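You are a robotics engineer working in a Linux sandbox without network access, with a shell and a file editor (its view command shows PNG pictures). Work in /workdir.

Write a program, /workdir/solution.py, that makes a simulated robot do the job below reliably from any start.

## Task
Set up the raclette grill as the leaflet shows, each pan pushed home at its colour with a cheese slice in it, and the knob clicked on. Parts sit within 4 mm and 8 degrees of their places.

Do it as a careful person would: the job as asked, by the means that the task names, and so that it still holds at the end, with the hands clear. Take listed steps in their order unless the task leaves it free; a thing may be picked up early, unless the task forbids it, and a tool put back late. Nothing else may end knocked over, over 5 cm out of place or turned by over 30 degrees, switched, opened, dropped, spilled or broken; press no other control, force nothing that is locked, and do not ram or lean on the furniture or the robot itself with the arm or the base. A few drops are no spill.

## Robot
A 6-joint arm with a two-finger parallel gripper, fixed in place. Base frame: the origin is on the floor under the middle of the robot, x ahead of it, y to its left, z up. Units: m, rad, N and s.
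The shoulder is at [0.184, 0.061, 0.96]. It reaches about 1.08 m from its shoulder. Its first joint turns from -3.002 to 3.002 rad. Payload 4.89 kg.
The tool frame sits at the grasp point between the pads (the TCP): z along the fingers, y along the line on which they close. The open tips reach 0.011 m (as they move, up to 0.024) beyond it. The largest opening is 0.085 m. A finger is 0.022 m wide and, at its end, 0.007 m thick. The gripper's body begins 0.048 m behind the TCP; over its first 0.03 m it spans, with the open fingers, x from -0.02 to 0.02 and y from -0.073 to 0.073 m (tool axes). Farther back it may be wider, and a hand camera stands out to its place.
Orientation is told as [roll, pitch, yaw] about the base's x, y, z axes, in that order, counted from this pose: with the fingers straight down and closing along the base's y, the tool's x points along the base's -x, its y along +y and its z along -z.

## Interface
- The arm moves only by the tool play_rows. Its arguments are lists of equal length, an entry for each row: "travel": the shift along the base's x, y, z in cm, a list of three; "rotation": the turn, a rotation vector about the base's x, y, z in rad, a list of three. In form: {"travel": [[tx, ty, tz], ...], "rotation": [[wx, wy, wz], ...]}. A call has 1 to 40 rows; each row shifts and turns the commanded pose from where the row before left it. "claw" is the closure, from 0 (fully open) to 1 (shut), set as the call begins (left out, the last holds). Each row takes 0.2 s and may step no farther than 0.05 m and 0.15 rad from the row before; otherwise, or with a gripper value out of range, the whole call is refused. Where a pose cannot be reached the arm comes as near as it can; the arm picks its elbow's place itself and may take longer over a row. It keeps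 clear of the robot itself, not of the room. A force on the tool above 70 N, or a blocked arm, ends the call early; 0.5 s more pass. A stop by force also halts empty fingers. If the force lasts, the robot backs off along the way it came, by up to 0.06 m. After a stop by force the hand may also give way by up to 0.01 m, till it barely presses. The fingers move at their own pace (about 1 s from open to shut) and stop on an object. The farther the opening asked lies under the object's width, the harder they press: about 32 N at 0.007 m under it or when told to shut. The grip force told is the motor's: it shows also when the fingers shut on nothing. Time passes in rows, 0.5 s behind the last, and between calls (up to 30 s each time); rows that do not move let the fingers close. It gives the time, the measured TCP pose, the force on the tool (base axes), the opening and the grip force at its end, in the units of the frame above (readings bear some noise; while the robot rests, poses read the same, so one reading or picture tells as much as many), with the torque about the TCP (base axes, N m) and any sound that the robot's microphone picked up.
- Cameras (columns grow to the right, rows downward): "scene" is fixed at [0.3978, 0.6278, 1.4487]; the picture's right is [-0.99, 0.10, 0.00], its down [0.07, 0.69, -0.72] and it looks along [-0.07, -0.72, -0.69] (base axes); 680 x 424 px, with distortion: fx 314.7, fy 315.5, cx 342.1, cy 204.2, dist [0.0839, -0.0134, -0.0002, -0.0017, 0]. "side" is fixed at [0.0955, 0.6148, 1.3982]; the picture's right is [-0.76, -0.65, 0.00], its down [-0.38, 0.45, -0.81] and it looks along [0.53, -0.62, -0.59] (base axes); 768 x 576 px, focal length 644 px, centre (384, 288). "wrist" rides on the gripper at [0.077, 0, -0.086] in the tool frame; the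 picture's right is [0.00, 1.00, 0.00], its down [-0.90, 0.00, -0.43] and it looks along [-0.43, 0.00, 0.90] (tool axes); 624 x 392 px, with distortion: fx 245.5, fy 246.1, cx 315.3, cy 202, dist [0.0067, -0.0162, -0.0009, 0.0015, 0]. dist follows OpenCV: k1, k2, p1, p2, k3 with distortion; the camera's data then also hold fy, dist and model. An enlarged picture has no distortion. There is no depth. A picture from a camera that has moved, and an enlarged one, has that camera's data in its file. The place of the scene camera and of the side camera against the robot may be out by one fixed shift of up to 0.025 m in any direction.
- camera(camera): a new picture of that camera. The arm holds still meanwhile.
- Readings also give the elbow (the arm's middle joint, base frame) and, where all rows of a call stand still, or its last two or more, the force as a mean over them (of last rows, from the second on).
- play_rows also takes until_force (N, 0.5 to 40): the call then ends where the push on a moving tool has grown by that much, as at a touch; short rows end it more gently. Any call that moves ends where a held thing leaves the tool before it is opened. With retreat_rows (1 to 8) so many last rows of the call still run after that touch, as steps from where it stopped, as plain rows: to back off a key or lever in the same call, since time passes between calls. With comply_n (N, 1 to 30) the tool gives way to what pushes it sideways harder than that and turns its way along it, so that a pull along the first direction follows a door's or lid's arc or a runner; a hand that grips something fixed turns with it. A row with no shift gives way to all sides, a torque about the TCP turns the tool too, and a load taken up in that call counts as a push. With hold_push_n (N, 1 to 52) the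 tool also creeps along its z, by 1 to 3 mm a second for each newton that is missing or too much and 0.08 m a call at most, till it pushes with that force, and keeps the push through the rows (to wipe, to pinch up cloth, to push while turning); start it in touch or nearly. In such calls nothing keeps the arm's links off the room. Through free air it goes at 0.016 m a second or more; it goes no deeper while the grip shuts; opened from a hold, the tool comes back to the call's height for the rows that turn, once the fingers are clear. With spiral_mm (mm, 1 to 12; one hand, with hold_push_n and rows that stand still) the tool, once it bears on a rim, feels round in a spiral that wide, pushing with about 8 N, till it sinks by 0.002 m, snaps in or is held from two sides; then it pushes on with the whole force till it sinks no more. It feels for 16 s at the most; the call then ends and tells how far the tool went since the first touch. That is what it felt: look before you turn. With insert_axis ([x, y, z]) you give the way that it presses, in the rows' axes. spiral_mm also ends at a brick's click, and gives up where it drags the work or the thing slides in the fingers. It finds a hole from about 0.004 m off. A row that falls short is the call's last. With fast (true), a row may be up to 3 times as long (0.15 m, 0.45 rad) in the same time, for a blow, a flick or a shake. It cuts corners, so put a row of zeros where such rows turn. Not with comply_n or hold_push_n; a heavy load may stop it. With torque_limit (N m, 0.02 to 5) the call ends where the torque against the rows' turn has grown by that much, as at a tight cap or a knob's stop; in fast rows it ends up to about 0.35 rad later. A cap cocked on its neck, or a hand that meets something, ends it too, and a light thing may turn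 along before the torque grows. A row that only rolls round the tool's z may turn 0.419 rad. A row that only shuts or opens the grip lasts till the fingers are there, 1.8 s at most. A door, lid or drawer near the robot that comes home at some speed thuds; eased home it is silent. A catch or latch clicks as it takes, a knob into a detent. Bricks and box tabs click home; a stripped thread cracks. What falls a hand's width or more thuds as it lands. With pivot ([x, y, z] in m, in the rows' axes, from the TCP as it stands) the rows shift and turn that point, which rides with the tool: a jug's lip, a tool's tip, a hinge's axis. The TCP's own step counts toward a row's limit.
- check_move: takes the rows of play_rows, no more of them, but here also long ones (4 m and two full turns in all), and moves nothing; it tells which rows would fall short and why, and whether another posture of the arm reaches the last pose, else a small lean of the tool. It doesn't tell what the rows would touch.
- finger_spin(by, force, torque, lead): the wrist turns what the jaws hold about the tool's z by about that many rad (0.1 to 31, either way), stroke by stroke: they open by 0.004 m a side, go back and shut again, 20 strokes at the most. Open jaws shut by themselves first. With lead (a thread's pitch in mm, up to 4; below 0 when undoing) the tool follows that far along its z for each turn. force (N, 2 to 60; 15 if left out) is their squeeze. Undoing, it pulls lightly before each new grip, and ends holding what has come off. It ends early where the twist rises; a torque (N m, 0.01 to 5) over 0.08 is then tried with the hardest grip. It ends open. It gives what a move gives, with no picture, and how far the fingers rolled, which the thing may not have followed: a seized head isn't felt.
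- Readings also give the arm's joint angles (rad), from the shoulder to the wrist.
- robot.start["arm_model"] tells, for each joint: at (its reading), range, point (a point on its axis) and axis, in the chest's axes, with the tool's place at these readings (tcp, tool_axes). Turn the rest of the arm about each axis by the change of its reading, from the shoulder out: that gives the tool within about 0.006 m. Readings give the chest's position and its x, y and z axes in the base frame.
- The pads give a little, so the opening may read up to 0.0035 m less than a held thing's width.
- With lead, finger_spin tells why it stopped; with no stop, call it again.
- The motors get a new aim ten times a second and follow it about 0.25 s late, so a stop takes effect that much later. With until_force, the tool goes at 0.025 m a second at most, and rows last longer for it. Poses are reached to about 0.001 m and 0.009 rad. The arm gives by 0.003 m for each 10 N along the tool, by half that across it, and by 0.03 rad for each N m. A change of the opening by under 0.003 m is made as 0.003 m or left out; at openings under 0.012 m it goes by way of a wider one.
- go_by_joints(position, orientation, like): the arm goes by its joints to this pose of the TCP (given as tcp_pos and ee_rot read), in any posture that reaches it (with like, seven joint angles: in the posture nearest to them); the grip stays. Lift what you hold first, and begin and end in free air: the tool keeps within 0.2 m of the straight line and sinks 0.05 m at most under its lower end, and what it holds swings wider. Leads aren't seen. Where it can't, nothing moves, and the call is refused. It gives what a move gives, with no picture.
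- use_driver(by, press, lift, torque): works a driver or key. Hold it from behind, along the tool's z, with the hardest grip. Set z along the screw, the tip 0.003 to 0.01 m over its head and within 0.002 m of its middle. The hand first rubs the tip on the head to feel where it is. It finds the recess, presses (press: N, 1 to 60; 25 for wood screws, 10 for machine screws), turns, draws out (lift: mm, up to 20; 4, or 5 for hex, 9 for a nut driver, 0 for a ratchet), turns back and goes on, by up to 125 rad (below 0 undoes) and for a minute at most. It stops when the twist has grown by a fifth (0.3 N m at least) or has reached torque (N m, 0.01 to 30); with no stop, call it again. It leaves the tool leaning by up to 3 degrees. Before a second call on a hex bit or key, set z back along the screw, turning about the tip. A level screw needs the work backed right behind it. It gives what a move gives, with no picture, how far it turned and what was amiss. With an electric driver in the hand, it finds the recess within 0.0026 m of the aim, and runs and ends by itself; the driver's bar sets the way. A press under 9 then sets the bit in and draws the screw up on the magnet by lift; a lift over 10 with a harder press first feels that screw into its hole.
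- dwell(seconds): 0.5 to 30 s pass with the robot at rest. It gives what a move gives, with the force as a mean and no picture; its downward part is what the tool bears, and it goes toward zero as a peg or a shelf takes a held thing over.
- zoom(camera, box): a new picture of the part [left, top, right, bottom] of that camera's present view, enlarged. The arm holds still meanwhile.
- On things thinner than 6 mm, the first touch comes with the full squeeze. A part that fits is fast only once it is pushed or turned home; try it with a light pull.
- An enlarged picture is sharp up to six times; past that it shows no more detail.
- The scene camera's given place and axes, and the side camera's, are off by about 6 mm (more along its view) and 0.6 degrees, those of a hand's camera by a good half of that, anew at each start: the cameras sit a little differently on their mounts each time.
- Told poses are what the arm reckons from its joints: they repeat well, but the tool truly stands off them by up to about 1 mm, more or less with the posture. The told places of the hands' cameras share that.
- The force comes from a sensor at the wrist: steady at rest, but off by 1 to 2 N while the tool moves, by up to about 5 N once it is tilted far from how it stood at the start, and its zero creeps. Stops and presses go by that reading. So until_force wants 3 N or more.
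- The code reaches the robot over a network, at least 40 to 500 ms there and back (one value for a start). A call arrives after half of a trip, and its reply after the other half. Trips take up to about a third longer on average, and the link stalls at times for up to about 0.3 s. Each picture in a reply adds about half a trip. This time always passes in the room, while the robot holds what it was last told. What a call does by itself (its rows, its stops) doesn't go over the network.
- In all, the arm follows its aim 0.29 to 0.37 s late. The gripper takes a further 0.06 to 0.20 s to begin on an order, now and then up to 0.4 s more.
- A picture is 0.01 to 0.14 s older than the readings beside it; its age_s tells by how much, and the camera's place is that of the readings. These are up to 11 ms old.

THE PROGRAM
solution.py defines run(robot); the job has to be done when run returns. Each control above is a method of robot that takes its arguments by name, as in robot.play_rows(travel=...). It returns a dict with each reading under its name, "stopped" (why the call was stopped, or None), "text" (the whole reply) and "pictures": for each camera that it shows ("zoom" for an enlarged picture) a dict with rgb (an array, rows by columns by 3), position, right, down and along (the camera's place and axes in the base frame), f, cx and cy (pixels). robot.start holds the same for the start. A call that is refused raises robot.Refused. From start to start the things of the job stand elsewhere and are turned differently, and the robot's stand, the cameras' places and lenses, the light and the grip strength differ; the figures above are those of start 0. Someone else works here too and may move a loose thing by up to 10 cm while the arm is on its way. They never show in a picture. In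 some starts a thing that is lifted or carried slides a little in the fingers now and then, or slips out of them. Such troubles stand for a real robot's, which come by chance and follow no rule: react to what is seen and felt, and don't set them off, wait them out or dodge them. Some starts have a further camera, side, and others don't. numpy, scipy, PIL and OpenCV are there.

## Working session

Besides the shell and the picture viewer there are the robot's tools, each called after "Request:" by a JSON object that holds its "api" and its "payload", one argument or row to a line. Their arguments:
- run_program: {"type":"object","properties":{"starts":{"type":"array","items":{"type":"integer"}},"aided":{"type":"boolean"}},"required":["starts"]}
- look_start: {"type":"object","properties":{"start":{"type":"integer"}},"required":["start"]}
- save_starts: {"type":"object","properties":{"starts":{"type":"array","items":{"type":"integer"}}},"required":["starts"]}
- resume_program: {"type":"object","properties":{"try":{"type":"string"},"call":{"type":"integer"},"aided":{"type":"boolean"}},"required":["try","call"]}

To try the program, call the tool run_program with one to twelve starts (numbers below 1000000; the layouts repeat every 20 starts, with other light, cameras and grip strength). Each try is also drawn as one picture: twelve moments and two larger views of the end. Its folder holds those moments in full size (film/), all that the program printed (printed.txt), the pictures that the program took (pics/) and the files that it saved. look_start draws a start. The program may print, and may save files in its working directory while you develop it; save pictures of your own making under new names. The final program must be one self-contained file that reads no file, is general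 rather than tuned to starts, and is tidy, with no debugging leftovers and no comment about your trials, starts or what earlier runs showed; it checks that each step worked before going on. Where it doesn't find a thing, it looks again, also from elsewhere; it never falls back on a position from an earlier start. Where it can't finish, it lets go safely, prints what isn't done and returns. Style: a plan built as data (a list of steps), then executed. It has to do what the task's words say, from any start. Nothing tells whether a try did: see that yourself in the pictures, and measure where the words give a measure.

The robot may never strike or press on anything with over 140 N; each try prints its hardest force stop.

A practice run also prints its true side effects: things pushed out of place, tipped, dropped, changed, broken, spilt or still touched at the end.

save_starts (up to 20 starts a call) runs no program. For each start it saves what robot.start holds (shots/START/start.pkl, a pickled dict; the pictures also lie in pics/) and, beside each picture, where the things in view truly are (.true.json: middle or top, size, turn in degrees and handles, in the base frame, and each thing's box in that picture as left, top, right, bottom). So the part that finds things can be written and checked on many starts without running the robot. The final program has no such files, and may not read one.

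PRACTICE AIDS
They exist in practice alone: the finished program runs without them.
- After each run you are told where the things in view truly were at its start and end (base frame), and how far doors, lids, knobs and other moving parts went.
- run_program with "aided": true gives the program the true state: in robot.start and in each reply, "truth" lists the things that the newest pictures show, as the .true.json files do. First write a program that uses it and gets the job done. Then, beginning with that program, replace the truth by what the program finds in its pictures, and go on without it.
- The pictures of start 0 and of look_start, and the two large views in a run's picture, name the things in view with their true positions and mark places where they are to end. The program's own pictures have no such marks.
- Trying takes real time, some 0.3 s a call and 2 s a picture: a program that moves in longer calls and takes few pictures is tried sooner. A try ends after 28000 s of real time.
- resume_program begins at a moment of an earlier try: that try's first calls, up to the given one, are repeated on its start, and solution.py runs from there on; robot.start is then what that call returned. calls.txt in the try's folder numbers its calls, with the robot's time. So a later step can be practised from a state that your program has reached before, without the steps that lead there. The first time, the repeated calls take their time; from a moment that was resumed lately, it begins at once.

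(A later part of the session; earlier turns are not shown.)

```bash
cd /workdir; cat dev/devbuild.sh; dev/devbuild.sh; wc -l solution.py; cat src/70_job.py
```

```text
#!/bin/bash
cd /workdir && cat src/[0-9]*.py dev/hooks.py "$@" > solution.py && python -c "import solution"
1472 solution.py
# ---------------------------------------------------------------- the job

TRIES = 7
HOVER = 70
SOFT_SQUEEZE = 4.5
PLAINEST_FIRST = ("pan", "pancake plate", "ribbed plate", "slice", "scraper", "knob")  # the order of finding
NUDGES = [shift(x, y) for x, y in ((0, 0), (0, 0), (2, 0), (-2, 0), (0, 2), (0, -2))]


@dataclass(eq=False)
class Step:
    """Bring the part to its seat on the base."""
    words: str
    part: Part
    base: Part
    seat: np.ndarray
    look_first: bool = False  # the base can't be seen once the part is in hand
    tries: int = 0

    @property
    def goal(self):
        return self.base.pose @ self.seat

    @property
    def errors(self):
        return [inv(self.goal) @ self.part.pose @ twin for twin in self.part.kind.twins]

    @property
    def done(self):
        """Whether the part was seen at its seat. After three tries, what the task allows is good enough."""
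        if self.part.doubtful or not (self.part.known and self.base.known):
            return False
        distance, angle = self.part.kind.tolerance if self.tries < 3 else np.maximum(self.part.kind.tolerance, ALLOWED)
        return any(norm(spot(error)) < distance and norm(turn_of(error)) < angle and slant(error[:3, 2]) < ALLOWED[1]
                   for error in self.errors)

    @property
    def under_way(self):
        """Whether the part lies in its lane or pan, so that it only has to be slid to its seat."""
        return any((abs(spot(error)) < self.part.kind.leeway).all() and norm(turn_of(error)) < 15 for error in self.errors)


def lane_colours(views, grill):
    """The colours of the tabs before the lanes, from the slot end on."""
    def likeness(colour, x):
        tab = moved(grill, [(x + dx, y, z) for dx in (-12, 0, 12) for y, z in ((-56, 13), (-53, 20))])
        return sum(sample(view.map(colour), view.project(tab)).sum() for view in views)

    return max(itertools.permutations(PAN_COLOURS), key=lambda order: sum(map(likeness, order, LANES)))


def make_plan(grill, colours):
    """The leaflet's steps. The heating rods bar the way to a pan that is home, so each gets its slice first."""
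    plan = []
    for colour, x in reversed(list(zip(colours, LANES))):
        part = Part(f"{colour} pan", pan_kind(colour))
        plan += [Step(f"lay a slice in the {part.name}", Part("cheese slice", SLICE_KIND), part, shift(0, BOWL, 4)),
                 Step(f"push the {part.name} home", part, grill, shift(x, -BOWL, 20), look_first=True)]
    for name, shape, side in (("ribbed plate", RIBBED, -1), ("pancake plate", PANCAKE, 1)):
        plan += [Step(f"set the {name} on", Part(name, plate_kind(shape, side)), grill, shift(69 * side, 0, 74))]
    plan += [Step("click the knob on", Part("knob", KNOB_KIND), grill, shift(*SHAFT, 79))]
    return plan + [Step(f"stand scraper {n} in its slot", Part("scraper", SCRAPER_KIND), grill, shift(*slot, 40) @ turn(z=90))
                   for n, slot in enumerate(SLOTS, 1)]


class Worker:
    def __init__(self, scene):
        self.scene, self.arm = scene, scene.arm
        self.part, self.grasp, self.origin = None, None, None  # what was gripped last, how, and where
        self.unladen, self.arm.still_holds = 0, self.holds

    def choose(self, step):
        """The best way to grip the part that is clear and well in reach both where it lies and at its seat."""
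        part, kind, sliding = step.part, step.part.kind, step.under_way
        here, there = self.scene.obstacles(), self.scene.obstacles([part, *self.scene.riders(part)])
        options = []
        for (rank, grasp), twin, ending in itertools.product(enumerate(kind.grasps), kind.twins, kind.endings):
            pick, put = part.pose @ twin @ grasp.tool, step.goal @ shift(y=-grasp.short) @ ending @ grasp.tool
            leans = [slant(-tool[:3, 2]) for tool in (pick, put)]
            twists = [abs(bearing(tool)[3] - wrist_middle(tool)) for tool in (pick, put)]
            if max(leans) < 52 and max(twists) < 160 and not (sliding and grasp.short):
                swing = abs(bearing(pick)[3] - bearing(put)[3])
                options.append((30 * rank + sum(leans) / 2 + 2 * ending[2, 3] + (swing + sum(twists)) / 20,
                                grasp, twin, ending, pick, put))
        for _, grasp, twin, ending, pick, put in sorted(options, key=lambda option: option[0]):
            entry = step.goal @ shift(*kind.entry) @ ending @ grasp.tool
            way = [shift(z=HOVER) @ pick, shift(5, 0, 20) @ entry, shift(-5) @ entry, at_height(entry, put[2, 3])]
            for spare in (16, 7):
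                if clear(self.arm.body(grasp.width + spare), [shift(z=z) @ pick for z in (0, 15, 30, 50)], here, 0.2):
                    if clear(self.arm.body(grasp.width + 6), [put], there, 0.2) and self.arm.reaches(
                            [shift(5, 0, HOVER) @ pick, shift(-5) @ pick, *([] if sliding else way), put]):
                        return grasp, twin, ending, spare
                    break
        raise Trouble(f"there is no way to grip the {part.name}")

    def take(self, step):
        """Grips the part where it lies, and tells how it is to end."""
        arm, scene, part, kind = self.arm, self.scene, step.part, step.part.kind
        arm.grip(85)
        for _ in range(3):
            grasp, twin, ending, spare = self.choose(step)
            expected, part.doubtful = part.pose, True
            scene.travel(*[shift(z=HOVER + more) @ part.pose @ twin @ grasp.tool for more in (0, 40)])
            if not scene.refit(part, [arm.view(part.surround(12))], NEARLY):
                raise Trouble(f"the {part.name} is not where it was")
            if apart(kind.shape, expected, part.pose) < 3:
                break
        part.set(part.pose @ twin, part.base)
        pick, self.unladen = part.pose @ grasp.tool, arm.burden
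        arm.grip(grasp.width + spare)
        arm.move(shift(z=35) @ pick)
        if not self.ease([(shift(z=4) @ pick, Leg(SAME, 5)), (pick, Leg(SAME, 2, 4, 2.5))]):
            raise Trouble(f"the fingers met something beside the {part.name}")
        arm.grip(grasp.width - SOFT_SQUEEZE if kind.soft else 0)
        self.part, self.grasp, self.origin = part, grasp, part.pose
        if not self.gripping():
            raise Trouble(f"the fingers missed the {part.name}")
        off = inv(arm.pose) @ pick
        part.set(arm.pose @ shift(*spot(off) * (1, 0, 1)) @ turn(y=turn_of(off)[1]) @ inv(grasp.tool), arm)
        for rider in scene.riders(part):
            rider.doubtful = True
        return ending

    def lift(self, part):
        """Lifts the part a little, makes sure by its weight that nothing comes along, and takes it out."""
        arm, kind = self.arm, part.kind
        free = arm.move(shift(z=8) @ arm.pose, stride=3, guard=8)
        arm.rest()
        if not free or arm.burden - self.unladen > kind.weight + 1.5:
            raise Trouble(f"the {part.name} is stuck")
        part.laid_out = False
        out = shift(z=kind.lift - 8) @ part.pose
        if kind.way_home and not clear(kind.shape, [out], solids([(GRILL, self.scene.grill.pose)]), 1):
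            out = part.pose @ shift(y=-kind.leeway[1])
        if not arm.move(out @ inv(part.local), stride=5, guard=8):
            raise Trouble(f"the {part.name} is caught")

    def ease(self, legs):
        """Goes along (tool pose, leg) pairs and tells whether it came to the end; if not, it backs out."""
        lack, trail = np.zeros(3), []
        for target, leg in legs:
            trail.append(self.arm.pose)
            if not self.arm.move(shift(*lack) @ target, stride=leg.stride, guard=leg.guard):
                short = spot(self.arm.pose) - spot(target) - lack
                if norm(short) > leg.slack:
                    self.arm.move(*reversed(trail), stride=5, guard=10)
                    return False
                lack[2] += short[2]
        return True

    def gripping(self):
        """Whether the fingers stand as they would on the part. Soft cheese gives way to any opening."""
        self.arm.rest()
        excess = self.arm.opening - self.grasp.width
        return excess < 2 and (excess > -4 or self.part.kind.soft)

    def holds(self):
        """Whether the part is still in the fingers. For cheese a picture tells, and also how it has slid."""
        arm, part = self.arm, self.part
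        if part is None or part.base is not arm or not self.gripping():
            return False
        return not part.kind.soft or self.scene.refit(part, [arm.view(part.surround(12))], *SLID, frame=arm.pads, credit=10)

    def carry(self, step):
        """Takes the part up, lines it up by picture, eases it in and lets it go."""
        arm, scene, part, kind = self.arm, self.scene, step.part, step.part.kind
        ending = self.take(step)
        self.lift(part)

        def tool(offset):
            return step.goal @ offset @ ending @ inv(part.local)

        legs = [*kind.way_in, *([] if self.grasp.short else kind.way_home)]
        for nudge in NUDGES:
            scene.travel(tool(shift(*kind.entry)))
            if not self.holds():
                raise Trouble(f"the {part.name} is no longer in the fingers")
            if not scene.refit(step.base, [arm.view(patch(spot(step.goal), 80, 80))], STEADY, NEARLY, credit=20):
                raise Trouble(f"the {step.base.name} is not where it was")
            entry = tool(nudge @ shift(*kind.entry))
            arm.move(entry, stride=10)
            if self.ease([(tool(nudge @ leg.end), leg) for leg in legs]):
                if not kind.clicks or arm.click():
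                    return self.leave(step)
                if not arm.move(entry, stride=5, guard=8):
                    raise Trouble(f"the {part.name} is caught")
        raise Trouble(f"the {part.name} does not go in")

    def slide(self, step):
        """Slides a pan home that lies in its lane."""
        self.take(step)
        if not self.ease([(step.goal @ leg.end @ inv(step.part.local), leg) for leg in step.part.kind.way_home]):
            raise Trouble(f"the {step.part.name} does not go home")
        self.leave(step)

    def drag(self, step):
        """Drags a slice to the middle of its pan under a light touch of the fingertips."""
        arm, part = self.arm, step.part
        touch = stance(*part.middle + (0, 0, 4), wrist_middle(part.pose)) @ shift(z=-fingertip(14))
        way = (moved(step.goal, (0, 0, 4)) - part.middle) * (1, 1, 0)
        arm.grip(14)
        self.scene.travel(shift(z=25) @ touch)
        arm.rest()
        unladen, part.doubtful = arm.burden, True
        arm.move(shift(z=1.5) @ touch, stride=2, guard=3)
        for _ in range(12):
            arm.move(shift(z=-0.4) @ arm.pose)
            arm.rest()
            if unladen - arm.burden > 2:
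                break
        arm.move(shift(*way) @ arm.pose, stride=1, guard=5)
        arm.move(shift(z=25) @ arm.pose, stride=5)
        part.set(step.goal, step.base)

    def leave(self, step):
        step.part.set(step.goal @ shift(y=-self.grasp.short), step.base)
        self.release()

    def release(self):
        self.arm.grip(self.arm.opening + 12)
        self.arm.move(shift(z=35) @ self.arm.pose, stride=10)

    def let_go(self):
        """After a mishap, sets what is still held back where it came from, or else straight down."""
        arm, part = self.arm, self.part
        if self.holds():
            rest = self.origin @ inv(part.local)
            try:
                if norm(spot(arm.pose) - spot(rest)) > part.kind.lift + 1:
                    self.scene.travel(shift(z=part.kind.lift) @ rest)
            except Trouble:
                rest = shift(z=self.scene.table[2, 3] - part.surround(0)[:, 2].min()) @ arm.pose
            with suppress(Trouble):
                if not any(self.ease([(nudge @ rest, Leg(SAME, 2, 3, 6))]) for nudge in NUDGES[1:]):
                    arm.move(rest, stride=2, guard=3)
        if part is not None and part.base is arm:
            near = norm(spot(part.pose) - spot(self.origin)) < 10
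            part.set(self.origin if near else part.pose)
            if part.laid_out:  # its tray may have come along, so the trays are gone over anew
                self.scene.lose(part)
        with suppress(Trouble):
            self.release()

    def attempt(self, step):
        """One try at a step: makes sure of where things are, moves the part if need be, and checks it."""
        scene, part = self.scene, step.part
        step.base.doubtful |= step.look_first
        try:
            for thing in (scene.grill, step.base, part):
                scene.locate(thing)
            if not step.done:
                move = self.carry if not step.under_way else self.drag if part.kind.soft else self.slide
                move(step)
                scene.locate(part)
        except Trouble as trouble:
            print(f"To {step.words}: {trouble}.")
            self.let_go()
            step.base.doubtful = True
        step.tries += 1

    def carry_out(self, plan):
        while step := next((step for step in plan if not step.done and step.tries < TRIES), None):
            self.attempt(step)


def run(robot):
    scene = Scene(Arm(robot))
    try:
        plan = make_plan(scene.grill, lane_colours(scene.survey(), scene.grill.pose))
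        scene.parts = [step.part for name in PLAINEST_FIRST for step in plan if step.part.name.endswith(name)]
        scene.take_stock()
    except Trouble as trouble:
        print(f"Nothing is done: {trouble}.")
        return
    worker = Worker(scene)
    worker.carry_out(plan)
    with suppress(Trouble):
        scene.inspect()
    worker.carry_out(plan)
    with suppress(Trouble):
        scene.travel(*[stance(500, y, scene.table[2, 3] + 330, 0) for y in (0, -200)])
    for step in plan:
        if not step.done:
            print(f"Not done: {step.words}.")
```

```bash
cd /workdir; cat src/60_scene.py; cat dev/hooks.py
```

```text
# ---------------------------------------------------------------- the table and what lies on it

TABLE_HEIGHT = 740  # roughly; the grill's pose gives it exactly
SAG = 30            # how far a carried part may sink in the fingers


def grid(middle, radius, grain):
    steps = np.arange(-radius, radius, grain)
    return np.stack(np.meshgrid(steps, steps, [0.0]), axis=-1).reshape(-1, 3) + middle


def patch(middle, depth, width):
    return middle + np.array(list(itertools.product((-depth, depth), (-width, width), (0, 50))))


def apart(shape, a, b):
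    """The farthest that a corner of the shape at one pose lies from those at the other."""
    corners = np.vstack([solid.points[::4] for solid in shape[:2]])
    every = np.vstack([solid.points for solid in shape[:2]])
    return norm(moved(a, corners)[:, None] - moved(b, every), axis=2).min(axis=1).max()


def distinct(shape, poses, gap, count):
    kept = []
    for pose in poses:
        if len(kept) < count and all(apart(shape, pose, other) > gap for other in kept):
            kept.append(pose)
    return kept


def at_height(pose, height):
    return shift(z=height - pose[2, 3]) @ pose


def solids(things):
    return [solid.at(pose) for shape, pose in things for solid in shape if solid.colour != "line"]


class Scene:
    def __init__(self, arm):
        self.arm, self.grill, self.table = arm, Part("grill", GRILL_KIND), None
        self.parts, self.trays, self.holders = [], [], []
        self.ghosts = {}  # where each lost part and its riders were last, kept clear of until it is found

    def known(self):
        return [part for part in [self.grill, *self.parts] if part.known]

    def riders(self, base):
        return [part for part in self.known() if part.rides(base)]

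    def screens(self, part):
        return [(other.kind.shape, other.pose) for other in self.known() if other is not part] + self.holders

    def obstacles(self, without=()):
        things = [(part.kind.shape, part.pose) for part in self.known() if part not in without]
        trays = [(TRAY[1:] + TRAY_RIMS, tray) for tray in self.trays]
        return solids(itertools.chain(things, *self.ghosts.values(), trays, self.holders, [(ROOM, self.table)]))

    def lose(self, part):
        if part.known:
            self.ghosts.setdefault(part, [(each.kind.shape, each.pose) for each in (part, *self.riders(part))])
        part.set(None)
        part.doubtful = True

    def confirm(self, part):
        self.ghosts.pop(part, None)
        part.doubtful = False

    def ground(self, points):
        """The points that are over the table, set on the table, a tray or the grill."""
        points = points.copy()
        points[:, 2] = self.table[2, 3]
        tops = [(tray, (160, 118), 6) for tray in self.trays] + [(self.grill.pose, (172, 56), 79)] * self.grill.known
        for pose, half, height in tops:
            points[(abs(moved(inv(pose), points)[:, :2]) < half).all(axis=1), 2] += height
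        return points[(abs(moved(inv(self.table), points)[:, :2]) < (650, 260)).all(axis=1)]

    # ---- getting about

    def route(self, target):
        """The lowest way to the target that is clear of everything and within reach."""
        start, load = self.arm.pose, self.riders(self.arm)
        carried = solids([(part.kind.shape, inv(start) @ part.pose) for part in load])
        body, obstacles = self.arm.body() + carried, self.obstacles(load)
        if not clear(body, [target], obstacles, 2) or abs(bearing(target)[3] - wrist_middle(target)) > 165:
            return None
        along = self.table[:3, 0]
        corner = shift(*along * (along @ (spot(start) - spot(target)))) @ target
        refusals = 0
        for height in min(start[2, 3], target[2, 3]) + np.arange(0, 330, 10 if load else 20):
            for between in [[], [at_height(corner, height)]][:1 + bool(load)]:
                way = [at_height(start, max(height, start[2, 3])), *between,
                       at_height(target, height if load else max(height, target[2, 3]))]
                steps = path(way, 15, 8)
                if (clear(carried, [shift(z=-SAG) @ step for step in steps], obstacles, 11)
                        and clear(body, steps, obstacles, 9) and clear(body, path([way[-1], target], 15, 8), obstacles, 2)):
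                    if self.arm.reaches(way + [target]):
                        return way + [target]
                    refusals += 1
                    if refusals > 5 or not self.arm.reaches([target]):
                        return None
        return None

    def travel(self, *targets):
        """Goes to the first of the targets that it can get to."""
        way = next(filter(None, map(self.route, targets)), None)
        if way is None:
            raise Trouble("there is no clear way")
        self.arm.move(*way, stride=25 if self.riders(self.arm) else 40)

    def look(self, points, distance, swing, pitch=-12):
        """Points the hand at the points, its camera swung aside from the robot's side, and takes a picture."""
        middle = (points.min(axis=0) + points.max(axis=0)) / 2
        yaw = np.degrees(np.arctan2(middle[1], middle[0]))
        self.travel(*[stance(*middle, yaw + swing * share, 0, lean) @ shift(z=-distance - more)
                      for more, share, lean in itertools.product((0, 60), (1, 0.5), (pitch, 0, 15, -35))])
        return self.arm.view(points)

    def overview(self, x, y, yaw):
        """A picture of the whole table from above (x, y), and the points on the table that it is to show."""
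        self.arm.move(at_height(self.arm.pose, max(self.arm.pose[2, 3], TABLE_HEIGHT + 300)),
                      stance(x, y, TABLE_HEIGHT + 400, yaw, 0, 12))
        points = grid((x, y, TABLE_HEIGHT if self.table is None else self.table[2, 3]), 600, GRILL_KIND.grain)
        points = points[abs(points[:, 0] - x) < 250]
        return self.arm.view(points), points

    # ---- finding things

    def survey(self):
        """Finds the grill, and calibrates the camera on it."""
        for vantage in ((560, 50, 0), (480, 200, 25), (480, -100, -25), (650, 50, 0)):
            view, points = self.overview(*vantage)
            for _, pose in self.candidates([view], self.grill, points, GRILL_KIND.rests)[:1]:
                self.grill.set(pose)
                self.table = shift(*spot(pose)) @ turn(z=-90)
                views = [self.look(self.grill.surround(15), 220, swing, 0) for swing in (0, 60, -60)]
                views += [self.look(patch(moved(pose, (end * 155, 0, 40)), 70, 45), 130, end * swing, pitch)
                          for end in (-1, 1) for swing, pitch in ((70, -20), (0, 15), (-70, -20))]
                self.arm.mount, pose = calibrate(views, pose)
                self.grill.set(pose)
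                self.table = at_height(self.table, pose[2, 3])
                if all(self.shows(self.grill, [view]) for view in views):
                    self.grill.doubtful = self.grill.laid_out = False
                    return views
            self.grill.set(None)
            self.table, self.arm.mount = None, SAME
        raise Trouble("the grill is not to be seen")

    def take_stock(self):
        """Finds the trays at both sides of the grill, and on them the parts that still lie as laid out."""
        parts, sights = [part for part in self.parts if part.laid_out], []
        view, points = self.overview(*np.clip(spot(self.table)[:2], (500, -100), (650, 250)), 0)
        self.trays = []
        for side in (-1, 1):
            beside = points[side * moved(inv(self.table), points)[:, 0] > 250]
            found = [tray for _, tray in self.candidates([view], Part("tray", TRAY_KIND), beside, TRAY_KIND.rests)[:1]]
            self.trays += found
            middle = spot(found[0]) if found else moved(self.table, (side * 335, 0, 0))
            sights.append((middle, [self.look(patch(middle, 150, 110), 200, side * swing) for swing in (-35, 35)]))
        if len(self.trays) == 2 and parts == self.parts:  # the leaflet stands midway behind the trays
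            self.table[:2, 3] = np.mean(self.trays, axis=0)[:2, 3]
        self.holders = []
        for part in parts:
            self.lose(part)
        for _, views in sights:
            self.blank_known(views)
        for part in parts:
            self.find_laid_out(part, sights)
        for kind in (SLICE_KIND, SCRAPER_KIND):  # like parts are used from the nearest on
            row = [part for part in parts if part.kind is kind]
            poses = sorted((part.pose for part in row if part.known), key=lambda pose: pose[0, 3])
            for part, pose in itertools.zip_longest(row, poses):
                part.set(pose)
        for part in parts:
            if part.known:
                self.confirm(part)

    def find_laid_out(self, part, sights):
        kind, found = part.kind, []
        for middle, views in sights:
            ground = self.ground(grid(middle, 165, kind.grain))
            found += [(support, pose, views) for support, pose in self.candidates(
                views, part, ground[abs(ground[:, 1] - middle[1]) < 125], kind.rests, kind.holder)]
        if found:
            _, pose, views = max(found, key=lambda item: item[0])
            part.set(pose)
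            if kind.holder:  # holders stand square on their tray, whose turn is the easier to see
                tray = min(self.trays, key=lambda tray: norm(spot(tray) - part.middle), default=pose)
                angle = (heading(tray) - heading(pose) + 45) % 90 - 45
                part.set(shift(*part.middle) @ turn(z=angle) @ shift(*-part.middle) @ pose)
                self.holders.append((kind.holder, part.pose))
                self.refit(part, views, NEARLY[:5] + (0.2,))
            for view in views:
                view.blank(kind.shape, part.pose)

    def blank_known(self, views):
        for view, part in itertools.product(views, self.known()):
            if not part.doubtful:
                view.blank(part.kind.shape, part.pose)

    def candidates(self, views, part, ground, rests, holder=()):
        """Where the pictures may show the part: (support, pose), the best first."""
        shape, grain = [*part.kind.shape, *holder], part.kind.grain

        def refined(poses):
            fits = [fit(views, shape, pose, LEVEL, None, self.screens(part), (2 * grain, 1.5 * grain) + REACHES) for pose in poses]
            return sorted([(support, pose) for pose, support in fits], key=lambda item: -item[0])

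        rough = [pose for view in views for pose in distinct(shape, rough_poses(view, shape, rests, ground, grain), 5 * grain, 4)]
        found = refined(distinct(shape, rough, grain, 8))
        for _ in range(2):  # parallel edges can hold a fit beside the true place, so the best is tried from all round
            if found and 0.25 < found[0][0] < 0.6:
                found = refined([found[0][1]] + [shift(*moved(turn(z=angle), (2.5 * grain, 0, 0))) @ found[0][1]
                                                 for angle in range(0, 360, 60)])[:1] + found[1:]
        return [(support, pose) for support, pose in found if support > 0.7 * part.kind.least_support]

    def shows(self, part, views):
        """Whether the pictures show the part right where it is thought to be."""
        _, support = fit(views, part.shape, part.pose, STEADY, None, self.screens(part), FINE, credit=5)
        return support > part.kind.least_support

    def refit(self, part, views, *spreads, frame=None, credit=0):
        """Corrects the part's pose if the pictures bear it out, and tells whether they do.

        The larger a correction, the more clearly it has to fit better.
        """
        frame = shift(*part.middle) if frame is None else frame
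        starts = [(spreads[0], np.zeros(6), FINE)]
        for spread in spreads:
            offsets = [side * step for step in np.diag(spread) if step.max() >= 3 for side in (1.5, -1.5)]
            starts += [(spread, offset, REACHES) for offset in [np.zeros(6), *offsets]]
        shape, fits = part.shape, []
        for spread, offset, reaches in starts:
            start = frame @ twist(offset) @ inv(frame) @ part.pose
            pose, support = fit(views, shape, start, spread, frame, self.screens(part), reaches, credit)
            fits.append((support - min(0.18, 0.03 * apart(shape, part.pose, pose)), support, pose))
            if fits[-1][0] > 0.7:
                break
        _, support, pose = max(fits, key=lambda item: item[0])
        if support > part.kind.least_support:
            part.set(pose, part.base)
        return support > part.kind.least_support

    def study(self, part, spreads, swings=(-45, 45)):
        """Looks closely from two sides at where the part should be, and tells whether it is there."""
        views = [self.look(part.surround(30), 110, swing) for swing in swings]
        if part.base is not None and not self.refit(part.base, views, STEADY, credit=20):
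            part.base.doubtful = True
        if not self.refit(part, views, *spreads):
            return False
        self.confirm(part)
        for rider in self.parts:
            if rider.base is part and rider.doubtful:
                rider.doubtful = not self.refit(rider, views, NEARLY, SEATED, credit=10)
        return True

    def search(self, part):
        """Looks for a lost part round its last place, and then all over the table."""
        kind = part.kind
        places = [moved(self.table, (x, y, 0)) for x in (-540, -335, -110, 110, 335, 540) for y in (-110, 60)]
        self.lose(part)
        if part in self.ghosts:
            last = spot(at_height(self.ghosts[part][0][1], self.table[2, 3]))
            places = [last] + sorted(places, key=lambda place: norm(place - last))
        for middle in places * (part.searches < 2):
            with suppress(Trouble):
                views = [self.look(patch(middle, 130, 130), 180, swing) for swing in (-35, 35)]
                self.blank_known(views)
                ground = self.ground(grid(middle, 150, kind.grain))
                for _, pose in self.candidates(views, part, ground, [*kind.rests, *kind.strays])[:2]:
                    part.set(pose)
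                    if self.study(part, (LEVEL, TILTED)):
                        return
            self.lose(part)
        part.searches += 1
        raise Trouble(f"the {part.name} is not to be seen")

    def locate(self, part):
        """Makes sure of where the part is."""
        if part.doubtful:
            self.arm.grip(85)
            spreads = (NEARLY, SEATED if part.base else LEVEL, TILTED)
            seen = part.known and any(self.study(part, spreads, swings) for swings in ((-45, 45), (80, 10)))
            if not seen and part.laid_out:
                self.take_stock()
            if part.doubtful:
                part.laid_out = False
                self.search(part)

    def inspect(self):
        """Looks the grill over, and doubts each part on it that does not show where it was left."""
        self.arm.grip(85)
        views = [self.look(self.grill.surround(50), 180, swing, 0) for swing in (-45, 45)]
        self.grill.doubtful = not self.refit(self.grill, views, STEADY)
        for part in self.parts:
            part.doubtful |= part.base is self.grill and not self.shows(part, views)




# ======== development hooks (not part of the final program)
import pickle as _pk, time as _tm, traceback as _tb, sys as _sys
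np.set_printoptions(precision=1, suppress=True, linewidth=200)
_D = dict(n=0, truth=None, t=0, fits=[], sup=[], all={}, cap=2600, t0=None)
class _Cap(BaseException): pass
_read = Arm.read
def _r(self, reply):
    if reply.get('truth'): _D['truth'] = reply['truth']
    _D['t'] = reply['time']; _D['F'] = reply['wrist_force']; _D['G'] = reply['gripper_force']; _D['text'] = reply['text']; s = _read(self, reply)
    for l in reply['text'].splitlines():
        if 'heard' in l or 'out of reach' in l: print(f"      ! {_D['t']:.0f}s", l[:150])
    if s and 'changed by as much' not in s: print(f"      ! {_D['t']:.0f}s stopped", s[:120], spot(self.pose))
    if _D['t'] > _D['cap']: raise _Cap()
    return s
Arm.read = _r
_view = Arm.view
def _v(self, points):
    v = _view(self, points)
    _D['n'] += 1; v.n = _D['n']; v.truth = _D['truth']
    _pk.dump(dict(rgb=cv2.imencode('.jpg', np.uint8(_D['rgb']), [1, 97, cv2.IMWRITE_JPEG_SAMPLING_FACTOR, 0x111111])[1], told=v.told, tool=v.tool, opening=v.opening, mount=v.mount, f=v.focal, c=v.centre, truth=v.truth), open(f'v{v.n:03d}.pk', 'wb'))
    return v
Arm.view = _v
_vi = View.__init__
def _vinit(self, picture, *a): _D['rgb'] = picture['rgb']; _vi(self, picture, *a)
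View.__init__ = _vinit
def _nm(part): return {'cheese slice': 'slice'}.get(part.name, part.name.split()[0])
def _err(part, truth):
    c = part.middle + (0, 0, -2)*np.array(part.name == 'grill'); T = [t for t in (truth or []) if _nm(part) in t['name']]
    if not T: return ''
    t = min(T, key=lambda t: norm(1000*np.array(t['centre'])-c)); q = part.pose
    return f"err {c-1000*np.array(t['centre'])} yaw {(heading(q)-t['yaw']+45)%90-45:.1f} tilt {slant(q[:3,2]):.1f}/{t['tilt']}"
_fit = fit
def fit(*a, **k):
    q, s = _fit(*a, **k); _D['sup'].append((s, q))
    if _sys._getframe(1).f_code.co_name == 'shows': print(f'    shows sup {s:.2f} at', spot(q).round())
    return q, s
def _pack(screens, c): return [([(x.colour, x.points, isinstance(x, Hollow)) for x in sh], p) for sh, p in screens if norm(spot(p)-c) < 250]
_refit = Scene.refit
def _rf(self, part, views, *spreads, **k):
    _D['sup'] = []; prior, c = part.pose, part.middle; ok = _refit(self, part, views, *spreads, **k); who = _sys._getframe(1).f_code.co_name
    F = views[-1].tool[:3, :3] if who == 'holds' else np.eye(3); S = [s for s, q in _D['sup']]
    used = [i for i, (s, q) in enumerate(_D['sup']) if np.allclose(q, part.pose, atol=1e-6)]
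    if who != 'find_laid_out': print(f"    {'fit' if ok else 'FAIL'} {who} {_nm(part)} v{[v.n for v in views]} sup {S[0]:.2f}" + (f"->{S[used[0]]:.2f}#{used[0]}" if used and used[0] else f"(max {max(S):.2f})" if not ok else '') + f" d {(part.middle-c)@F} {turn_of(part.pose@inv(prior))@F} {_err(part, views[-1].truth)}")
    _D['fits'].append(dict(who=who, name=_nm(part), v=[v.n for v in views], prior=prior, pose=part.pose if ok else max(_D['sup'], key=lambda x: x[0])[1], ok=ok, sup=max(S), spreads=spreads, frame=k.get('frame'), credit=k.get('credit', 0), screens=_pack(self.screens(part), c)))
    return ok
Scene.refit = _rf
_cand = Scene.candidates
def _cd(self, views, part, *a):
    _D['sup'] = []; r = _cand(self, views, part, *a); who = _sys._getframe(1).f_code.co_name
    if who == 'search':
        print(f"    candidates {part.name} v{[v.n for v in views]}", [(round(float(s), 2), spot(q).round().tolist(), round(slant(q[:3, 2]))) for s, q in sorted(_D['sup'], key=lambda x: -x[0])[:3]],
              'truth', [(t['centre'], t['yaw'], t['tilt']) for t in (views[0].truth or []) if _nm(part) in t['name']])
        for s, q in sorted(_D['sup'], key=lambda x: -x[0])[:1]: _D['fits'].append(dict(who=who, name=_nm(part), v=[v.n for v in views], prior=q, pose=q, ok=True, sup=s, spreads=[LEVEL], frame=None, credit=0, screens=_pack(self.screens(part), spot(q))))
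    if who == 'find_laid_out': _D.setdefault('st', {}).setdefault(id(part), []).append(round(float(r[0][0]), 2) if r else 0)
    return r
Scene.candidates = _cd
_move = Arm.move
def _m(self, *poses, **k):
    ok = _move(self, *poses, **k)
    if k.get('guard') and (not ok or k['stride'] <= 1 or k['guard'] > 10): print(f"    move {k['stride']}/{k['guard']}N {'free' if ok else 'TOUCH'} short {spot(self.pose)-spot(poses[-1])} F {_D['F']} op {self.opening:.1f} g {_D['G']}")
    return ok
Arm.move = _m
_click = Arm.click
def _cl(self):
    a = spot(self.pose).copy(); t = _D['t']; r = _click(self); print('    click', r, spot(self.pose)-a, f"{_D['t']-t:.1f}s F", _D['F'], ' | '.join(l for l in _D['text'].splitlines() if 'went' in l or 'felt' in l or 'spiral' in l)[:300]); return r
Arm.click = _cl
_lift = Worker.lift
def _l(self, part):
    rest = Arm.rest
    def r(s): rest(s); print(f'    weight {s.burden-self.unladen:.1f} op {s.opening:.1f} g {_D["G"]}')
    Arm.rest = r
    try: _lift(self, part)
    finally: Arm.rest = rest
Worker.lift = _l
_attempt = Worker.attempt
def _p(self, step):
    print(f"[{_D['t']:.0f}s] {step.words} try {step.tries+1}"); _attempt(self, step)
    if step.part.known and step.base.known:
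        e = min([inv(step.goal) @ step.part.pose @ t for t in step.part.kind.twins], key=lambda e: norm(turn_of(e))); print('    DONE' if step.done else '    UNDONE', spot(e), turn_of(e))
Worker.attempt = _p
_choose = Worker.choose
def _c(self, step):
    global clear
    cl, rc, log = clear, Arm.reaches, []
    def c2(*a): r = cl(*a); log.append(('pick' if len(a[1]) > 1 else 'put', r)); return r
    def r2(s, p): r = rc(s, p); log.append(('reach', r)); return r
    clear, Arm.reaches = c2, r2
    try: r = _choose(self, step)
    except Trouble:
        print('    no way', {k: log.count(k) for k in set(log)}, step.part.middle.round(), step.part.pose[:3, 1].round(2), step.part.pose[:3, 2].round(2)); raise
    finally: clear, Arm.reaches = cl, rc
    pass; print('    choose', step.part.kind.grasps.index(r[0]), 'pick', bearing(step.part.pose@r[1]@r[0].tool).round(), 'put', bearing(step.goal@r[2]@r[0].tool).round(), r[3]); return r
Worker.choose = _c
_drag = Worker.drag
def _dg(self, step):
    rest = Arm.rest; F = []
    def r(s): rest(s); F.append(round(-s.burden, 1))
    Arm.rest = r
    try: _drag(self, step)
    finally: Arm.rest = rest; print('    drag', F)
Worker.drag = _dg
_stock = Scene.take_stock
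def _s(self):
    _D['st'] = {}; _D['all'] = {}; _stock(self)
    print(f"[{_D['t']:.0f}s] mount", spot(self.arm.mount), turn_of(self.arm.mount), 'grill', spot(self.grill.pose), round(heading(self.grill.pose), 1), 'trays', [(spot(t).round(), round(heading(t), 1)) for t in self.trays])
    for p in self.parts:
        e = _err(p, list(_D['all'].values())) if p.known else 'MISSING'
        if p.laid_out: print('  stock', p.name, _D['st'].get(id(p)), p.middle.round() if p.known else '', round(heading(p.pose)) if p.known else '', e)
Scene.take_stock = _s
_run = run
class _Spy:
    def __init__(s, r): s.__dict__['r'] = r
    def __getattr__(s, k): return getattr(s.r, k)
    def zoom(s, **k):
        o = s.r.zoom(**k); _D['truth'] = o.get('truth'); _D['all'].update({(t['name'], tuple(t['centre'])): t for t in _D['truth'] or []}); return o
def run(robot):
    try: _run(_Spy(robot))
    except BaseException: print(_tb.format_exc())
    _pk.dump(_D['fits'], open('fits.pk', 'wb')); print('end', _D['t'], 'cpu', _tm.process_time(), '\n'*3000)
```

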